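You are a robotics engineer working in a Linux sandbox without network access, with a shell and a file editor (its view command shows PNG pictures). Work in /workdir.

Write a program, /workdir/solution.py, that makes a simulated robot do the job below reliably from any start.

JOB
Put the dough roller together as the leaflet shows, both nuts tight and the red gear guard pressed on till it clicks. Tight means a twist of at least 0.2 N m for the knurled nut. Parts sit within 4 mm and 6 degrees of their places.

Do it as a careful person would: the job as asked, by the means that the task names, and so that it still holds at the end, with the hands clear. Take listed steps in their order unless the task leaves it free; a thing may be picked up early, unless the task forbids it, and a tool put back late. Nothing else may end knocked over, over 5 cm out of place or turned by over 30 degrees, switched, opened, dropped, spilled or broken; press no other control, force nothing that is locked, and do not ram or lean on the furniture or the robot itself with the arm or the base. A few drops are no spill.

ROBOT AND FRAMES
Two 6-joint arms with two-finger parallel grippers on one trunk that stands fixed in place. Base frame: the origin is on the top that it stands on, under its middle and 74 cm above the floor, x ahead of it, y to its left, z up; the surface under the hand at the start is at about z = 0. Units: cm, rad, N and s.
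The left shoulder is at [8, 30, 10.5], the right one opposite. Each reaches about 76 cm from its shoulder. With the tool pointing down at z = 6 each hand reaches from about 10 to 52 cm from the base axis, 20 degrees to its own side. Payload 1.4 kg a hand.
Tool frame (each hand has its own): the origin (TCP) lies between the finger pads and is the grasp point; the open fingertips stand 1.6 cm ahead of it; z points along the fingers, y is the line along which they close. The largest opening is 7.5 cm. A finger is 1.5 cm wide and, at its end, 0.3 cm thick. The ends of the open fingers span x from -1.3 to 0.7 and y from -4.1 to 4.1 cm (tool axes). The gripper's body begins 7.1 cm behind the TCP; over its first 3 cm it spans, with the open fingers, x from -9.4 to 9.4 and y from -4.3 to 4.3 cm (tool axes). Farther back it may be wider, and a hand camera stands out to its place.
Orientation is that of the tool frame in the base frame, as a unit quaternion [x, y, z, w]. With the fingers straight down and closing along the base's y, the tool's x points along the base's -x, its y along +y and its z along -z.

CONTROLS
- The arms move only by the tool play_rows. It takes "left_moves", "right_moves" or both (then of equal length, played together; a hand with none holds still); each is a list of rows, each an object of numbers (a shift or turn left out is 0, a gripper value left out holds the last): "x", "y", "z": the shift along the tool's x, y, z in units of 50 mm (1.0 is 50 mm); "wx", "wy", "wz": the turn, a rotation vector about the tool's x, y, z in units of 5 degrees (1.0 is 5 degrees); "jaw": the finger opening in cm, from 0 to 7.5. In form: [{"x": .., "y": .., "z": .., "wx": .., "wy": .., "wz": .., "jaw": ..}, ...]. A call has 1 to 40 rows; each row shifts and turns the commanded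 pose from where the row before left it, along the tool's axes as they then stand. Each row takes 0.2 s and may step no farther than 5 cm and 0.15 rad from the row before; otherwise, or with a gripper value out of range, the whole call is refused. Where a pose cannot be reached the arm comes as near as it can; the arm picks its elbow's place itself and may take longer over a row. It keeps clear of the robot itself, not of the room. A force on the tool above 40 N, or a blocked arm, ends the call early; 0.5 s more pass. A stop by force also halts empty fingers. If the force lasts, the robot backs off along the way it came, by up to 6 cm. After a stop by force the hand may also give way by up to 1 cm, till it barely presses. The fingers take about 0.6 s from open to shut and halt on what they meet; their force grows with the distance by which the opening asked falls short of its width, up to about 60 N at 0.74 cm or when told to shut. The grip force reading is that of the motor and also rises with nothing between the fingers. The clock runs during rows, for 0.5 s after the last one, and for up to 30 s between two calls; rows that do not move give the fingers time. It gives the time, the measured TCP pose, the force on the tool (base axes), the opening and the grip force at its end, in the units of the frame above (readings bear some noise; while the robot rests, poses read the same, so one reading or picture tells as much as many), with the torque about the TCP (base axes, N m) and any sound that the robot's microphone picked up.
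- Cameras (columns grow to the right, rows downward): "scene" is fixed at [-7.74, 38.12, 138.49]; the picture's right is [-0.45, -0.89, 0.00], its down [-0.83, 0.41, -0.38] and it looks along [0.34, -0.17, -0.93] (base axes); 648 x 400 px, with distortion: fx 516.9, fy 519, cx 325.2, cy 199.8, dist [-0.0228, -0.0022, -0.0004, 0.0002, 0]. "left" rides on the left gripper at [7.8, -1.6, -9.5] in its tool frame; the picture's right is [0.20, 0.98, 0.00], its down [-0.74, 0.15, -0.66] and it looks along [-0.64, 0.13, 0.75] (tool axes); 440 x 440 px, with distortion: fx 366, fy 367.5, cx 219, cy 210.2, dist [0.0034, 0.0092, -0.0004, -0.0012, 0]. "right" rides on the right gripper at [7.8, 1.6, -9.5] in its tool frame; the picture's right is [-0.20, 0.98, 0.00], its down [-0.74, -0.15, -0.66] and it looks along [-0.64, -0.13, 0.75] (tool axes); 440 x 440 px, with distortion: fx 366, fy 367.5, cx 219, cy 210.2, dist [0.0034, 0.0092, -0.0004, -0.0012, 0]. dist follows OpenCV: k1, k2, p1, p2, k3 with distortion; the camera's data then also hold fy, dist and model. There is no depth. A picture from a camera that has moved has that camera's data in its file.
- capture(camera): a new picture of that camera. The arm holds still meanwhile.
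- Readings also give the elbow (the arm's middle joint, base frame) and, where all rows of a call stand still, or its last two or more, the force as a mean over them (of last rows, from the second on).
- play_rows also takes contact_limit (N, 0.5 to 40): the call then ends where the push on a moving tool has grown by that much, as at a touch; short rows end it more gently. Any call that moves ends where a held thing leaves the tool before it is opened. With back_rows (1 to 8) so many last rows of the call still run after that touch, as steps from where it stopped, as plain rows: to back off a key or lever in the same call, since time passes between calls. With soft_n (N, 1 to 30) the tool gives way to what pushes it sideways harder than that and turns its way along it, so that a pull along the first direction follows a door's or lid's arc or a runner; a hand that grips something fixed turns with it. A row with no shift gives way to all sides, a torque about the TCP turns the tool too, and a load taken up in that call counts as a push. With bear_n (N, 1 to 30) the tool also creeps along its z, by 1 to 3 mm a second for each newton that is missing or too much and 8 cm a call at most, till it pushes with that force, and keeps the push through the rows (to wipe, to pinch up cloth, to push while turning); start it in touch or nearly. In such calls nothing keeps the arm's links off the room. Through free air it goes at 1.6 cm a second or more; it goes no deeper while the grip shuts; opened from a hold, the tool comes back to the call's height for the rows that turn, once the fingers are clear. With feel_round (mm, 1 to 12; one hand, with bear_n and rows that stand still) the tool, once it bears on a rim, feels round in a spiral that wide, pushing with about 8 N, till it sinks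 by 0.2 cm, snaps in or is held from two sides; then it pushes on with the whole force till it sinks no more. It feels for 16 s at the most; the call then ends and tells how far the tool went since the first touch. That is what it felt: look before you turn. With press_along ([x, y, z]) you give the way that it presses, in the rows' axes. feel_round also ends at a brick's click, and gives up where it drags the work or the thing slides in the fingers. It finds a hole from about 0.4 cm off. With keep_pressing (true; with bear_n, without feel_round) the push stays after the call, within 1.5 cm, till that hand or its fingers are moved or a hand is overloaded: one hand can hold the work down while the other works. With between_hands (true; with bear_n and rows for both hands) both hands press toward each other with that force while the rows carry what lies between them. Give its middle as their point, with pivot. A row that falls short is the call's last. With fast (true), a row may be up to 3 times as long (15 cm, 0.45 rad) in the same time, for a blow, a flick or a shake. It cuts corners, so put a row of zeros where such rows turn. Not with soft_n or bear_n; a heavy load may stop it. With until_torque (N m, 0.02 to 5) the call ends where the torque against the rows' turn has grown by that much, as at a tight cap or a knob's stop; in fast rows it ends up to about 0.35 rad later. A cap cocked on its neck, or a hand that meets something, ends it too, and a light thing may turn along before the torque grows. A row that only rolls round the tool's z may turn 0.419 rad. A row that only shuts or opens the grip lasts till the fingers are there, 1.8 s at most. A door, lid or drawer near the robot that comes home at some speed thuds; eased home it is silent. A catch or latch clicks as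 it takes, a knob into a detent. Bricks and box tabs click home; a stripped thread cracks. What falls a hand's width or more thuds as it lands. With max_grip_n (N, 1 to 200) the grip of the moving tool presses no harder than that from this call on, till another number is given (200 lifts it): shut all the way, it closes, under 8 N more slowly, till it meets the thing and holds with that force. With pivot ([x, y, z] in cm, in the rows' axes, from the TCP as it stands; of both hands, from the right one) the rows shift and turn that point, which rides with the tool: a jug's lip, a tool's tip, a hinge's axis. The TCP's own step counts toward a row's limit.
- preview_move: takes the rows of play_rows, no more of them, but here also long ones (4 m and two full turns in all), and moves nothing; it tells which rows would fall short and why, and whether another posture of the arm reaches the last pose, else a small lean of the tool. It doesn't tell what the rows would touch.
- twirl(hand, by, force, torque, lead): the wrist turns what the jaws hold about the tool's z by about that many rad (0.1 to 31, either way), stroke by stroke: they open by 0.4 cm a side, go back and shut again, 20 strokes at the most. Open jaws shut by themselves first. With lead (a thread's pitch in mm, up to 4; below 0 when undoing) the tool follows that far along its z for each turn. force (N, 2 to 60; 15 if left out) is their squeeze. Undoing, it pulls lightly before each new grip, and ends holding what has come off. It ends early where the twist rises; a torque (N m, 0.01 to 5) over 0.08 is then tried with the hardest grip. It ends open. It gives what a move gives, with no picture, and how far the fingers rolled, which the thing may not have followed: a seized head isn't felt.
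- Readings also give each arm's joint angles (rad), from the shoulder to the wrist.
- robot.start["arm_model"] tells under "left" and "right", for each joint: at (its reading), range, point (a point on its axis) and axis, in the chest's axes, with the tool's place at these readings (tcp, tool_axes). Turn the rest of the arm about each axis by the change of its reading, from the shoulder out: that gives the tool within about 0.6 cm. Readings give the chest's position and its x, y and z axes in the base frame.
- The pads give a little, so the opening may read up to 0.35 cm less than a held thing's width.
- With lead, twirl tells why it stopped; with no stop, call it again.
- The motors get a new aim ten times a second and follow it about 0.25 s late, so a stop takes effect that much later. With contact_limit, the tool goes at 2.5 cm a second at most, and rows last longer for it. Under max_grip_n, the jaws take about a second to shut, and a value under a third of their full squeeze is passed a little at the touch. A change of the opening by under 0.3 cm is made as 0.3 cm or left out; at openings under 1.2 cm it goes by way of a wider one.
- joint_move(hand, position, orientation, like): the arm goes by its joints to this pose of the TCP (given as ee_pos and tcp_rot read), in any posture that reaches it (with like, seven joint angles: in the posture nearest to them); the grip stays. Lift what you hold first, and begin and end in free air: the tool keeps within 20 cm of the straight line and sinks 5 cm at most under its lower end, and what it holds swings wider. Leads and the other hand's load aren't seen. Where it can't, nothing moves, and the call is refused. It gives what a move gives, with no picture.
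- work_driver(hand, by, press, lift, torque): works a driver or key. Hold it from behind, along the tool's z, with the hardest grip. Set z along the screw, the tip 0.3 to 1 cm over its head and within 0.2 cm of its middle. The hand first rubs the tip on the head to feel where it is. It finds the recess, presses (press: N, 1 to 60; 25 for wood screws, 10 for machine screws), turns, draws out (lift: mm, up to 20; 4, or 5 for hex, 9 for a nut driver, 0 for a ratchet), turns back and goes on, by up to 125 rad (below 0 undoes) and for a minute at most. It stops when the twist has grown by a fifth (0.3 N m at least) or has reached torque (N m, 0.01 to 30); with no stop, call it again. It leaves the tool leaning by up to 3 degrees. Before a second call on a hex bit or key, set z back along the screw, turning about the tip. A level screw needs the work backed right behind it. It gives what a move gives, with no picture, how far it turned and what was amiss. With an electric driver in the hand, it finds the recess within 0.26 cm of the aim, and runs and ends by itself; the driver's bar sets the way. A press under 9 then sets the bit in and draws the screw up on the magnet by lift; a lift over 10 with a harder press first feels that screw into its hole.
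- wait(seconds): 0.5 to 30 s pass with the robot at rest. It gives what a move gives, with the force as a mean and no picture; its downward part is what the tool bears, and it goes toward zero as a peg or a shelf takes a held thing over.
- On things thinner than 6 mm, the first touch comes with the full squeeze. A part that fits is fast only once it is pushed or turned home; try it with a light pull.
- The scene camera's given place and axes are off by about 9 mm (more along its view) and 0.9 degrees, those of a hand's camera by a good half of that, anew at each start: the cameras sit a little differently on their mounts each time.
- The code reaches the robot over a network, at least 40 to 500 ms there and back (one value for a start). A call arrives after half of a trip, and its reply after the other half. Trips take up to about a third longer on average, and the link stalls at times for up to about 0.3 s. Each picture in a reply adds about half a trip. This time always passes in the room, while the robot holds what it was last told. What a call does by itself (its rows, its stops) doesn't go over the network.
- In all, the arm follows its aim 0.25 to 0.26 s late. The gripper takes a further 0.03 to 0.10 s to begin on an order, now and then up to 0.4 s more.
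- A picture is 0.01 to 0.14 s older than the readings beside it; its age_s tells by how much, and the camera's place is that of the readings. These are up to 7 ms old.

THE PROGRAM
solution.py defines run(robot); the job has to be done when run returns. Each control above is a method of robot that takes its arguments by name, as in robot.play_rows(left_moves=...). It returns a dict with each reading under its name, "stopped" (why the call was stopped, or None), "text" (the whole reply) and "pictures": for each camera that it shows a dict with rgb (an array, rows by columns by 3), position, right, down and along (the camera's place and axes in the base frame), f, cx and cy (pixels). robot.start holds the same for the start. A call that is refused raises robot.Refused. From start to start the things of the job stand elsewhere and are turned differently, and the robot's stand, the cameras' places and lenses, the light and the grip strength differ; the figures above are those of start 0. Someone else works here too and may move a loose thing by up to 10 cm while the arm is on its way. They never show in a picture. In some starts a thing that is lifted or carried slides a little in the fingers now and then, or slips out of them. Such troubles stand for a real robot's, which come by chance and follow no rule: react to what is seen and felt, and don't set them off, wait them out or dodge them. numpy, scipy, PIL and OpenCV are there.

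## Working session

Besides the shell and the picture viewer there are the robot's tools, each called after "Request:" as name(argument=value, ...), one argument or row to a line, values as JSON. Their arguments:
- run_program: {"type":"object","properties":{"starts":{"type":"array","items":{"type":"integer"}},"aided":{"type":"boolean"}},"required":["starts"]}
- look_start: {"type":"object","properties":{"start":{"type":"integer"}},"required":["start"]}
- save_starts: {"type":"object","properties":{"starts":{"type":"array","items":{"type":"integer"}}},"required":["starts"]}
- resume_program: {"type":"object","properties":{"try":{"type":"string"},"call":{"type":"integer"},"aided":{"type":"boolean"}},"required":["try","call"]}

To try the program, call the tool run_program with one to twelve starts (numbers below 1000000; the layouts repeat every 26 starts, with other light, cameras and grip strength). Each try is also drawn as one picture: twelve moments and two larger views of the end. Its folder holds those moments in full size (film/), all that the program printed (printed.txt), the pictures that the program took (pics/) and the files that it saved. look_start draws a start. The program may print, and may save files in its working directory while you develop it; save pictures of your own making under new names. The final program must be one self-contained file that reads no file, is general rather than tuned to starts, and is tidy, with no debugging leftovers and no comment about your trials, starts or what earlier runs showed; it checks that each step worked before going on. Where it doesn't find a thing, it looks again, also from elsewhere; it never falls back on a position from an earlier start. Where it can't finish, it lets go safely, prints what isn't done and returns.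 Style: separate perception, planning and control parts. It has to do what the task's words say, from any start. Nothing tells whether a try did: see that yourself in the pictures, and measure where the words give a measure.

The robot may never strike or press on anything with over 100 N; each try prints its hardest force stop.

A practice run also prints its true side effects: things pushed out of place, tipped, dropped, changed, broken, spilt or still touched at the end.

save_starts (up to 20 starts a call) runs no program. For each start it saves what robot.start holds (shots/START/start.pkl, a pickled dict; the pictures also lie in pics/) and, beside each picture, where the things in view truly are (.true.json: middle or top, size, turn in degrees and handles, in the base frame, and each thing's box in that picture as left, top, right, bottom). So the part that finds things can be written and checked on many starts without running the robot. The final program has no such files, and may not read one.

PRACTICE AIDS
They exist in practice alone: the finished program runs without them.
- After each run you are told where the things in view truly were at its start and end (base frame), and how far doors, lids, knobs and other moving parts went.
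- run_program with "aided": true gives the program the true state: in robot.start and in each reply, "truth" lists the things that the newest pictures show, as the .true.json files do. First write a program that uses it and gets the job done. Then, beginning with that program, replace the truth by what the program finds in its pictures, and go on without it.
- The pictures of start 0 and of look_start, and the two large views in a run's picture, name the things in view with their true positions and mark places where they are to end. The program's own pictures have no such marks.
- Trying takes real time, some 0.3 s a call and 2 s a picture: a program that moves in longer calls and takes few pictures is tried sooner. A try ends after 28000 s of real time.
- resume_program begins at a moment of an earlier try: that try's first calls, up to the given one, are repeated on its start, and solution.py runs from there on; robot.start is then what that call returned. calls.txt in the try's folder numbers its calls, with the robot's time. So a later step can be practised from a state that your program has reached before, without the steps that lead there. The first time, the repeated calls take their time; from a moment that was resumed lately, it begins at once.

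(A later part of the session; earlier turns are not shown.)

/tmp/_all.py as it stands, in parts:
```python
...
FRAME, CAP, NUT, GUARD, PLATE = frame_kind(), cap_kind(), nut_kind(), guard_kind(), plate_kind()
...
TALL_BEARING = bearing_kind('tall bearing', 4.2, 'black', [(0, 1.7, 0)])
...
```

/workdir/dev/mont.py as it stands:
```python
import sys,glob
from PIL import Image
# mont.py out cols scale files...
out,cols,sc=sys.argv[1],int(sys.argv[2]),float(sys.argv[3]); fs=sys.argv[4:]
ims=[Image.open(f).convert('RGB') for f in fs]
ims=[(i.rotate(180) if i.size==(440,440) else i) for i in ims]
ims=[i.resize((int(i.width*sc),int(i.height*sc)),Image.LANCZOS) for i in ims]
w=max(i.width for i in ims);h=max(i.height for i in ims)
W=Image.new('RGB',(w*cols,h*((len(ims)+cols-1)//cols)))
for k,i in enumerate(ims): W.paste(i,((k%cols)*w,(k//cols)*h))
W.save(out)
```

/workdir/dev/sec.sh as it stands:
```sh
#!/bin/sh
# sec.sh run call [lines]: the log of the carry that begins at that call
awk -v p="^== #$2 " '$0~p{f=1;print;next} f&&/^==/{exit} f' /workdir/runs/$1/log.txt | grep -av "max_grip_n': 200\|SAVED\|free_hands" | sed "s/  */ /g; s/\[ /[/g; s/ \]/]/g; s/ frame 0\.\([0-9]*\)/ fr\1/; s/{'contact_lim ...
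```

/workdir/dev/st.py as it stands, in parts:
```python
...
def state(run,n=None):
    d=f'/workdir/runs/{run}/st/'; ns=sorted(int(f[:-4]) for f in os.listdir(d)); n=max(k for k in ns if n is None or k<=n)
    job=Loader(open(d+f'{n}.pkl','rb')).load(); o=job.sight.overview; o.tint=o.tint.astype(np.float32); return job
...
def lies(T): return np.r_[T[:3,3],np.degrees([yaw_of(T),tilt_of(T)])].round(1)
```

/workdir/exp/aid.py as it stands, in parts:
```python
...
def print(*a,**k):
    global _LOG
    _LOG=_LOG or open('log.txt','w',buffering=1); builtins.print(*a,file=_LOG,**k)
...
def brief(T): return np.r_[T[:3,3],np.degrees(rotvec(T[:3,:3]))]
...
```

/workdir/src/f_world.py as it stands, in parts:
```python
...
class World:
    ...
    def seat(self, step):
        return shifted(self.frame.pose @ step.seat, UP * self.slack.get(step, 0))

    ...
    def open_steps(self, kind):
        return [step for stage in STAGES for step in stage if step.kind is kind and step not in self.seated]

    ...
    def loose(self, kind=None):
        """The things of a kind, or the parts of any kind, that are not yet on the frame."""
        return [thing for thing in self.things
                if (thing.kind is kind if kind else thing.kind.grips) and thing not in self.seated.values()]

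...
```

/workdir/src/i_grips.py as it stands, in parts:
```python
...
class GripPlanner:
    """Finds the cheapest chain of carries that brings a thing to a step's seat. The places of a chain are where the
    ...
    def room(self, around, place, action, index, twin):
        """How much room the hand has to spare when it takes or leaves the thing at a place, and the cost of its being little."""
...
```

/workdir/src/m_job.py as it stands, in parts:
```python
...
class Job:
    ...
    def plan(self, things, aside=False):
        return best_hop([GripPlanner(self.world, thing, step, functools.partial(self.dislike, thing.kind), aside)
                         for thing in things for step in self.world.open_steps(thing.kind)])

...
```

```bash
cd /workdir && dev/sec.sh 027_start0 258 45; grep -a -n "hunt\|+ nut\|recognise nut\|thing nut False" runs/027_start0/log.txt | cut -c1-120 | tail -22; echo; dev/sec.sh 027_start15 579 60 | tail -32
```

```text
== #258 t490 carry nut left cost 2.8 final from [23.8 39.9 -0.1 -97.6 0.1] to [19. 14. 12.4 86.4 0.] grip [0.2 0. 2.1 179.3 0. -15.7] 2.7
 #260 thing nut True 0.79/335 [23.5 40.2 0. -97.6 1.2]
 #265 held True 0.81/259 [0.43 0.02 2.07 -179.26 0. 16.22]
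 off z14.2 [0.01 0.45 1.25] 0.9deg fr72/191 F [0.1 0. -0.4]
 off z14.2 [0.11 -0.28 0.18] 0.6deg fr60/162 F [-0.4 -0.2 0.]
 off z14.2 [0.12 -0.12 0.12] 0.7deg fr60/150 F [-0.2 -1.5 0.2]
 #272 tap 
 off z13.0 [-0.14 0.06 0.86] 1.9deg fr69/47 F [0. 1. 9.4]
 #274 tap 
 off z13.0 [-0.31 -0.88 1.09] 6.0deg fr70/50 F [-0.1 0.2 10.7]
 #276 tap 0.6
 off z13.0 [0.43 0.89 0.34] 1.2deg fr73/61 F [-1.3 1.1 5.5]
 #280 l {} [19.29, 12.73, 15.63] F [0.9, -0.5, 0.6] M [-0.01, 0.02, 0.01] o 3.55 {'heard': 'thud'}
 #282 frame l 0.67/234 [25.7 17.1 0.1 6.8 0.5]
 #282 thing nut False 0.11/335 [18.9 13.9 13.1 6.8 0.5]
 off_seat None
 #284 frame l 0.57/277 [25.8 17. 0.1 6.6 1.1]
 #284 thing nut False 0.10/335 [19.1 14. 13.2 6.6 1.1]
 off_seat None
 #286 frame l 0.65/161 [25.8 17. 0.3 6.3 1.2]
 #286 thing nut False 0.11/335 [19.2 13.9 13.4 6.3 1.2]
 off_seat None
 #286 - nut [19.2 13.9 13.4 6.3 1.2]
Setback: the nut is not to be seen on the frame
 #289 + nut [39.3 1.4 1.4 -60. 90.]
 #291 recognise nut True 0.75/335 [17.5 -0.1 0. -4.3 0.2]
35:  #5 + nut [ 17.8   0.2  -0.  -10.    0. ]
283:  #258 recognise nut True 0.75/332 [23.8 39.9 -0.1  2.4  0.1]
305:  #282 thing nut False 0.11/335 [18.9 13.9 13.1  6.8  0.5]
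308:  #284 thing nut False 0.10/335 [19.1 14.  13.2  6.6  1.1]
311:  #286 thing nut False 0.11/335 [19.2 13.9 13.4  6.3  1.2]
317:  #289 + nut [ 39.3   1.4   1.4 -60.   90. ]
318:  #291 recognise nut True 0.75/335 [17.5 -0.1  0.  -4.3  0.2]
406:  #394 recognise nut True 0.71/181 [39.9  0.7 -0.1 -9.3 25.2]
408:  #396 thing nut False 0.29/348 [ 39.9   0.7  -0.1 130.   25.2]
412:  #401 recognise nut False 0.37/258 [ 39.9   0.7  -0.1 130.   25.2]
413:  #403 recognise nut False 0.40/277 [ 39.9   0.7  -0.1 130.   25.2]
418:  #406 + nut [ 39.5   1.4   1.4 -70.   90. ]
419:  #408 recognise nut True 0.43/167 [40.   0.9 -0.6 -4.2  5.8]
421:  #411 thing nut False 0.29/335 [ 40.    0.9  -0.6 115.7   5.8]
426:  #414 + nut [ 39.5   1.4   1.4 -70.   90. ]
427:  #416 recognise nut True 0.43/258 [40.   0.9 -0.6  6.4  5.8]
429:  #419 thing nut False 0.26/333 [ 40.    0.9  -0.6 106.5   5.8]
433:  #424 recognise nut False 0.35/332 [ 40.    0.9  -0.6 106.5   5.8]
434:  #426 recognise nut False 0.37/366 [ 40.    0.9  -0.6 106.5   5.8]
439:  #430 + nut [ 39.5   1.4   1.4 -70.   90. ]
440:  #432 recognise nut True 0.43/262 [40.   1.1 -0.7  9.8  6.2]
442:  #435 thing nut False 0.28/335 [40.   1.1 -0.7 89.8  6.2]

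 off z3.2 [0.06 0.18 1.16] 0.9deg fr64/73 F [1.2 -0.8 0.1]
 off z3.2 [-0.09 -0. 0.06] 0.2deg fr62/61 F [0.2 -0.3 0.2]
 off z3.2 [2.5 -0.02 0.06] 0.2deg fr62/61 F [0.2 -0.3 0.2]
 off z3.2 [0.13 -0.14 0.16] 1.1deg fr58/204 F [1.3 -1.2 1.]
 #595 tap 
 off z1.9 [-0.15 0.17 1.03] 1.4deg fr61/196 F [1.7 -1.2 8.7]
 #597 tap 
 off z1.9 [0.05 -0.01 0.17] 1.0deg fr59/183 F [1.1 -0.3 -0.7]
 #599 press [35.32 18.15 11.19] [0.1 0.1 0.3]
 #600 press [35.31 18.17 11.11] [2. -1.3 4.2]
 #601 press [35.24 18.18 11.07] [2.4 -0.9 7.6]
 #602 press [35.24 18.15 11.03] [2.8 -0.4 9.9]
 #603 press [35.22 18.3 10.99] [-2. -1.2 9.6]
 #604 press [35.22 18.28 10.97] [0.9 -1.3 12.8]
 #605 l {} [35.21, 18.24, 10.93] F [4.2, -1.5, 16.2] M [0.08, 1.19, 0.05] o 5.49 {'heard': 'snap'}
 #605 press [35.21 18.24 10.93] [4.2 -1.5 16.2]
 #609 frame l 0.59/191 [34.9 29.4 0. -91.9 0.5]
 #609 thing guard True 0.78/206 [34.5 19.2 1.5 -91.5 0.6]
 off_seat [0. -0.03 0.12 0.18 -0.79 0.37]
 #611 l {} [34.69, -14.69, 13.55] F [2.7, -2.2, 9.7] M [0.25, 0.14, 0.03] o 5.56 {'heard': 'pop'}
Setback: the left arm fell short
 #615 l {} [52.2, 20.61, 17.54] F [5.3, -1.6, 1.8] M [-0.13, -0.33, -0.06] o 5.53 {'left hand out of reach, approached as far as the arm can': 'row 15 (row 15: joint 4 at
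 #616 l {} [48.23, 35.95, 21.02] F [6.7, 0.6, 2.6] M [0.06, -0.19, -0.03] o 5.53 {'left hand out of reach, approached as far as the arm can': 'row 6 (row 6: joint 4 at it
Setback: the left arm fell short
 #620 - plate [37.6 -17.1 -0. 156.1 0.]
 #620 - plate [54.7 -6.5 -0. 101. 0.]
 #620 - plate rest [47.2 -2.9 -0. 66.6 0.]
 #620 + plate [36.6 -22.8 -0. 171.4 0.]
 #620 + plate [59. -4.8 -0. 73.5 0.]
 #620 + plate rest [58.8 7.9 -0. 6.1 0.]
 #623 recognise plate False 0.39/496 [36.6 -22.8 -0. 171.4 0.]
 #626 recognise plate True 0.47/496 [35.5 -16.9 1.1 177.5 1.3]
```

```bash
cd /workdir && grep -a "#339 rec\|#341 \|#34[5-9] \|#350 \|#70[5-9] \|#71[0-2] " runs/027_start3/log.txt | cut -c1-130; grep -a "recognise plain\|+ plain\|+ handw" runs/027_start[46]/log.txt | cut -c1-130; python dev/mont.py /tmp/m.png 3 0.5 runs/027_start3/ov/339.jpg runs/027_start3/ov/341.jpg runs/027_start3/ov/709.jpg runs/027_start15/ov/465.jpg runs/027_start0/ov/394.jpg runs/027_start6/ov/15.jpg runs/027_start4/ov/$(grep -a "recognise plain" runs/027_start4/log.txt | head -1 | sed 's/ *#\([0-9]*\).*/\1/').jpg runs/027_start6/ov/130.jpg runs/027_start3/ov/711.jpg
```

```text
  #339 recognise nut True 0.72/323 [22.2 69.9  0.7 -2.6  1.5]
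  #341 thing nut False 0.15/332 [22.2 69.9  0.7 -2.6  1.5]
  #341 free_hands
  #346 recognise guard True 0.63/264 [27.3 68.5 -0.1  9.4  1.3]
  #346 recognise nut False - [22.2 69.9  0.7 -2.6  1.5]
  #348 recognise nut True 0.77/335 [22.5 69.9  1.   8.2  1.7]
== #348 t705 carry nut left cost 3.9 final from [ 22.5  69.9   1.  -11.8   1.7] to [  27.2   32.1   12.4 -168.3    0. ] grip [  0.
  #350 thing nut False 0.00/0 [ 22.5  69.9   1.  -11.8   1.7]
  #350 free_hands
  #706 frame l 0.61/83 [ 29.4  42.3   0.  -88.6   0. ]
  #706 thing plate True 0.82/310 [ 35.9  42.4   7.7 -88.6   0.6]
  #709 recognise plate True 0.81/202 [48.9  9.7 -0.5 32.  16.5]
== #709 t1434 carry plate left cost 6.4 final from [  48.9    9.7   -0.5 -148.    16.5] to [ 22.8  42.1   7.4 -88.6   0. ] grip [ 
  #711 thing plate False 0.23/402 [  48.9    9.7   -0.5 -148.    16.5]
  #711 free_hands
runs/027_start4/log.txt:  #0 + handwheel roll [ 41.6  63.2   4.6 -85.7   0. ]
runs/027_start4/log.txt:  #0 + plain roll [ 32.8  62.9   4.6 -85.    0. ]
runs/027_start4/log.txt:  #5 + handwheel roll [ 41.6  63.2   4.6 -85.7   0. ]
runs/027_start4/log.txt:  #5 + plain roll [ 32.8  62.9   4.6 -85.    0. ]
runs/027_start4/log.txt:  #8 + handwheel roll [ 41.6  63.2   4.6 -85.7   0. ]
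runs/027_start4/log.txt:  #8 + plain roll [ 32.8  62.9   4.6 -85.    0. ]
runs/027_start4/log.txt:  #11 + handwheel roll [ 41.6  63.2   4.6 -85.7   0. ]
runs/027_start4/log.txt:  #11 + plain roll [ 32.8  62.9   4.6 -85.    0. ]
runs/027_start4/log.txt:  #68 recognise plain roll True 0.73/246 [ 33.2  63.4   4.7 -85.6   0.6]
runs/027_start4/log.txt:  #87 recognise plain roll True 0.63/233 [ 16.1  60.5   2.4 -27.    0.4]
runs/027_start6/log.txt:  #0 + handwheel roll [ 36.2  52.5   4.6 -83.6   0. ]
runs/027_start6/log.txt:  #0 + plain roll [ 27.   51.8   4.6 -85.    0. ]
runs/027_start6/log.txt:  #5 + handwheel roll [ 36.1  52.8   4.6 -83.6   0. ]
runs/027_start6/log.txt:  #5 + plain roll [ 27.   51.8   4.6 -85.    0. ]
runs/027_start6/log.txt:  #130 recognise plain roll True 0.71/241 [ 26.7  52.2   4.9 -83.6   0.6]
runs/027_start6/log.txt:  #180 recognise plain roll True 0.65/239 [  7.8  61.9   2.5 -14.5   0.1]
```

View /tmp/m.png

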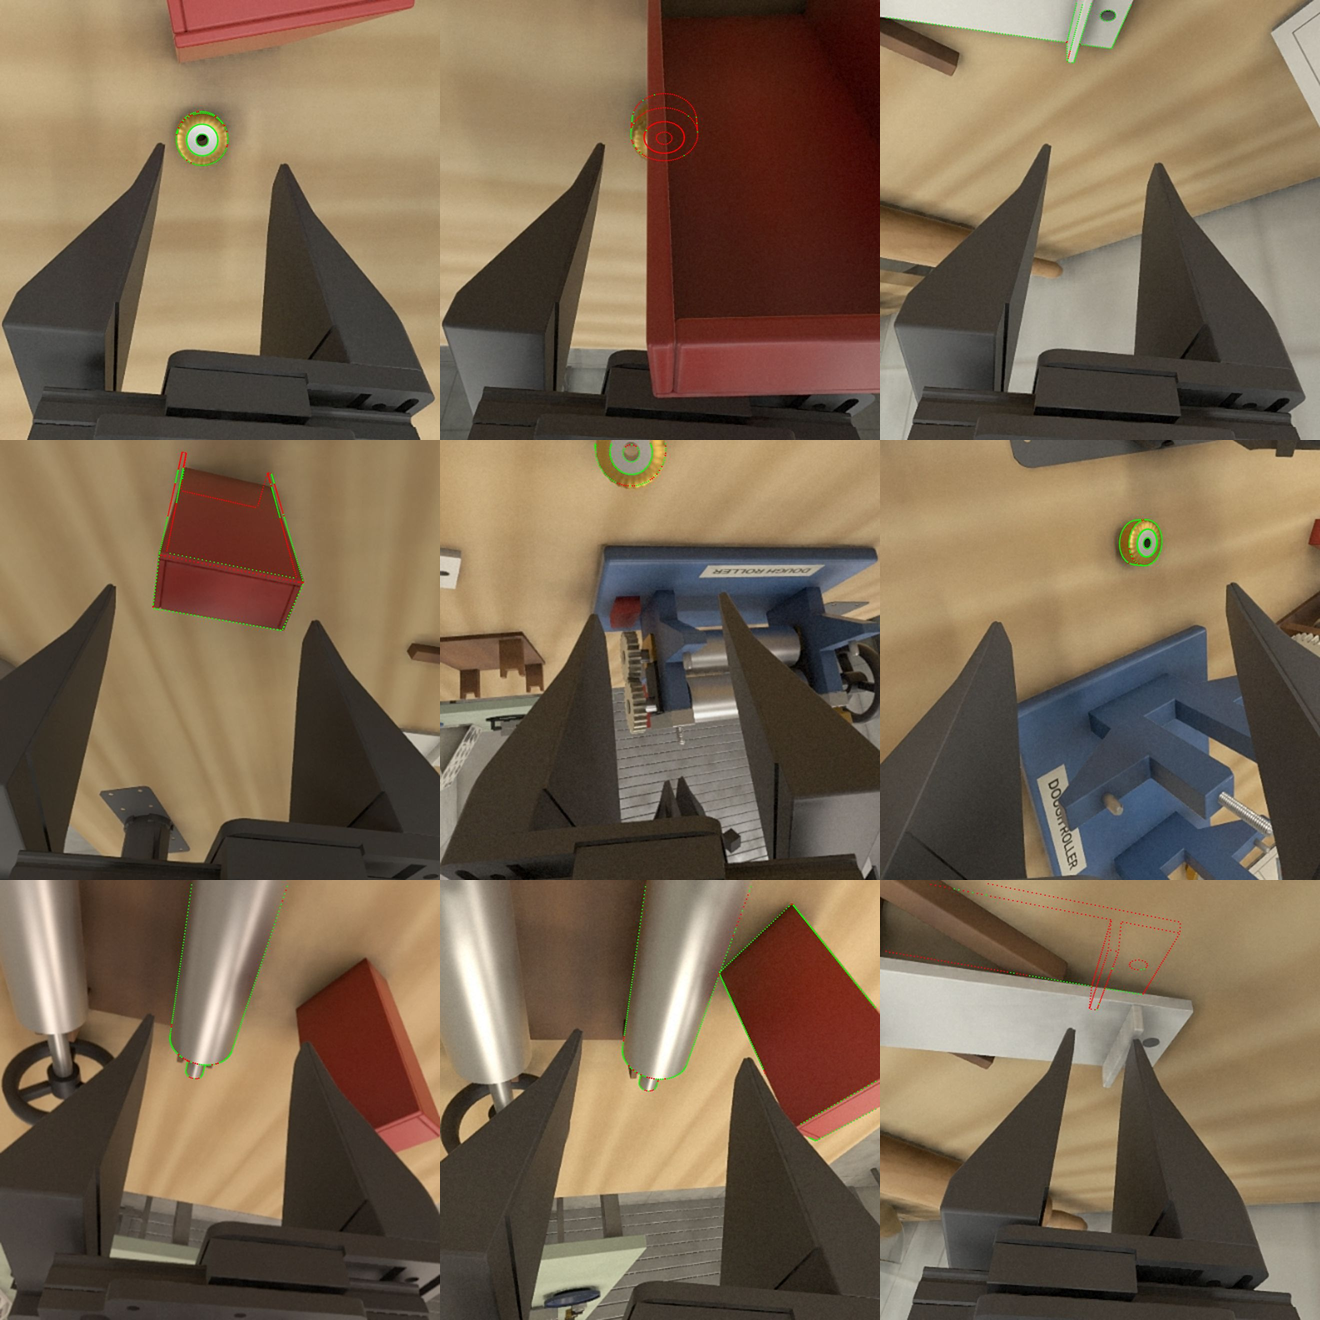

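```bash
cd /workdir/dev && cat > t1.py <<'EOF'
from st import *
def why(job,kind):
    W=job.world
    for th in W.loose(kind):
        print(kind.name,lies(th.pose),[(t.kind.name,lies(t.pose)[:2]) for t in W.things if np.linalg.norm(t.middle-th.middle)<14 and t is not th])
        for st in W.open_steps(kind):
            P=GripPlanner(W,th,st)
            for place,act,nm in ((0,0,'take'),(1,1,'seat')):
                c=P.costs[place,act]; out=[]
                for flat in np.argsort(c,None)[:np.isfinite(c).sum()]:
                    i,t=np.unravel_index(flat,c.shape); r=P.room(P.later,place,act,i,t); out.append((r[0],P.grips[i][0],brief(P.grips[i][1].pose).round(0),t,c[i,t],r[1]))
                out.sort(key=lambda o:-o[0]); print(' ',nm,st.seat[:3,3],len(out),'ok',sum(np.isfinite(o[-1]) for o in out))
                for o in out[:3]: print('     %.2f'%o[0],*o[1:4],'%.1f %.1f'%o[4:])
        h=job.plan([th]); print(h and (h.cost,h.side))
if __name__=='__main__':
    why(state('027_start4'),TALL_BEARING); why(state('027_start6'),CAP)
EOF
python t1.py; grep -a "^==" ../runs/027_start[46]/log.txt | cut -c19-150
```

```text
tall bearing [27.9 22.6 -0.  64.1  0.7] []
  take [-7.1  0.   6.9] 80 ok 66
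     2.85 left [   0.   -0.    3. -122. -122.  -11.] 0 0.0 0.0
     2.85 left [  0.  -0.   3. 127. 127.   0.] 0 0.0 0.0
     2.85 left [   0.    0.    3.  127. -127.    0.] 1 0.0 0.0
  seat [-7.1  0.   6.9] 16 ok 0
     -0.60 left [ -2.   0.   3.   0. 140.   0.] 0 0.4 inf
     -0.60 left [  2.   0.   3. 169.   0. -62.] 1 0.4 inf
     -0.62 left [  2.   0.   3. 174.   0. -47.] 1 0.3 inf
(np.float64(102.69672098221223), 'left')
cap [ 53.1   1.1  -0.  165.    0. ] [('plate', array([43.1,  5.7]))]
  take [ 7.1   0.   11.19] 6 ok 6
     2.09 right [  0.   3.   2. 104. 104. -38.] 0 0.5 0.0
     2.09 right [   0.   -3.    2. -104.  104.   38.] 2 0.5 0.0
     1.84 right [   0.   -3.    2. -110.  110.   30.] 2 0.5 0.0
  seat [ 7.1   0.   11.19] 4 ok 0
     -0.17 left [   0.    2.    2. -116. -116.  -21.] 2 0.5 inf
     -0.17 left [   0.   -2.    2.  116. -116.   21.] 0 0.5 inf
     -0.36 left [   0.    2.    2. -110. -110.  -30.] 2 0.5 inf
(np.float64(106.60018670390818), 'right')
/log.txt:== #21 t58 carry short bearing left cost 2.9 final from [  30.6    1.5    0.  -131.2    2.1] to [31.2 40.3  4.5  4.7  0. ] 
/log.txt:== #46 t106 carry short bearing left cost 3.2 final from [  25.8   12.9   -0.1 -131.     2.1] to [17.  39.   4.5  5.5  0. ]
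/log.txt:== #68 t145 carry plain roll left cost 6.2 stop from [ 33.2  63.4   4.7 -85.6   0.6] to [ 16.   60.    2.1 152.8  15. ] gri
/log.txt:== #87 t180 carry plain roll left cost 3.0 final from [ 16.1  60.5   2.4 -27.   15. ] to [24.1 39.7  6.1  5.8 15. ] grip [ 
/log.txt:== #112 t224 carry tall bearing left cost 3.1 final from [  35.6   20.9   -0.  -121.1    1. ] to [  31.2   40.4    6.9 -174
/log.txt:== #15 t43 carry nut left cost 11.1 stop from [  14.1   28.8    1.6 -129.9    1.5] to [18.  16.   0.  67.4  0. ] grip [ -0.
/log.txt:== #24 t77 carry nut left cost 12.7 stop from [  13.8   28.8    1.5 -126.2    1.1] to [18.  16.   0.  67.4  0. ] grip [ -0.
/log.txt:== #32 t108 carry nut left cost 12.2 stop from [  13.9   28.9    1.9 -127.4    1.9] to [18.  16.   0.  67.4  0. ] grip [ -0
/log.txt:== #40 t139 carry nut left cost 11.6 stop from [  14.    29.     1.8 -130.     2.3] to [18.  16.   0.  67.4  0. ] grip [ -0
/log.txt:== #48 t171 carry nut left cost 13.4 stop from [  14.    28.9    1.8 -117.9    2.1] to [18.  16.   0.  67.4  0. ] grip [ -0
/log.txt:== #56 t200 carry short bearing left cost 2.9 final from [  15.5   -1.4    0.2 -155.1    1.2] to [25.2 24.1  4.5 -1.9  0. ]
/log.txt:== #91 t275 carry short bearing right cost 9.6 stop from [ 13.6 -27.    0.4 162.5   1.4] to [24.  -6.  -0.  -4.6  0. ] grip
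/log.txt:== #109 t316 carry short bearing left cost 2.9 final from [ 24.4  -6.2   0.1 175.1   1.2] to [39.2 23.6  4.5 -1.7  0. ] gri
/log.txt:== #130 t356 carry plain roll left cost 6.6 stop from [ 26.7  52.2   4.9 -83.6  15. ] to [  8.   62.    2.1 165.5   0.7] gr
/log.txt:== #148 t396 carry nut left cost 13.3 stop from [  14.3   27.1    0.3 -112.2    0.4] to [18.  16.   0.  67.4  0. ] grip [ -
/log.txt:== #160 t434 carry nut left cost 12.6 stop from [  14.3   27.1    0.3 -124.3    0.3] to [18.  16.   0.  67.4  0. ] grip [ -
/log.txt:== #180 t510 carry plain roll left cost 2.9 final from [  7.8  61.9   2.5 -14.5   0.1] to [32.1 23.8  6.1 -1.8 15. ] grip [
/log.txt:== #208 t559 carry tall bearing left cost 3.4 final from [   5.    13.9    0.1 -106.8    0.3] to [ 25.   24.1   6.9 178.2  
/log.txt:== #230 t608 carry tall bearing right cost 7.4 stop from [  41.3  -15.6   -0.2 -161.     0.6] to [ 28.    6.   -0.  -25.2  
/log.txt:== #248 t649 carry tall bearing left cost 3.6 final from [ 28.2   5.9   0.  154.1   0.2] to [39.2 23.6  6.9 -1.8  0. ] grip
/log.txt:== #269 t696 carry handwheel roll left cost 3.3 final from [ 36.   53.    4.8 -84.    0.3] to [32.1 23.8 10.3 -1.7 15. ] gr
/log.txt:== #294 t742 carry plate right cost 6.3 stop from [ 28.6 -20.5   1.2 -65.3  21.6] to [26.   2.  -0.  69.4  0. ] grip [  -5.
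/log.txt:== #311 t771 carry cap right cost 7.1 stop from [ 24.6 -23.    0.2 133.7   1.6] to [ 18. -12.   0.  68.   0.] grip [  0.   
/log.txt:== #329 t804 carry cap left cost 3.4 final from [ 18.3 -11.9   0.2  67.8   2.1] to [25.  24.  11.2 -1.7  0. ] grip [  0.   
```

```bash
cd /workdir; ls; wc -l src/*.py; cat mk.sh
```

```text
dev
exp
mk.sh
old
pics
resume.txt
runs
shots
solution.py
src
start0
   246 src/a_geometry.py
   162 src/b_kinematics.py
   241 src/c_parts.py
   224 src/d_edges.py
   173 src/d_tints.py
    63 src/e_calibration.py
    99 src/f_world.py
   214 src/g_sight.py
   194 src/h_space.py
   257 src/i_grips.py
   183 src/j_arms.py
   148 src/k_scout.py
   171 src/l_handler.py
   127 src/m_job.py
  2502 total
#!/bin/sh
# mk.sh [final]: builds solution.py from src (with the dev spy unless "final")
cd /workdir
if [ "$1" = final ]; then cat src/*.py > solution.py; else cat src/*.py exp/aid.py > solution.py; fi
python -c "import solution" && wc -l solution.py
```

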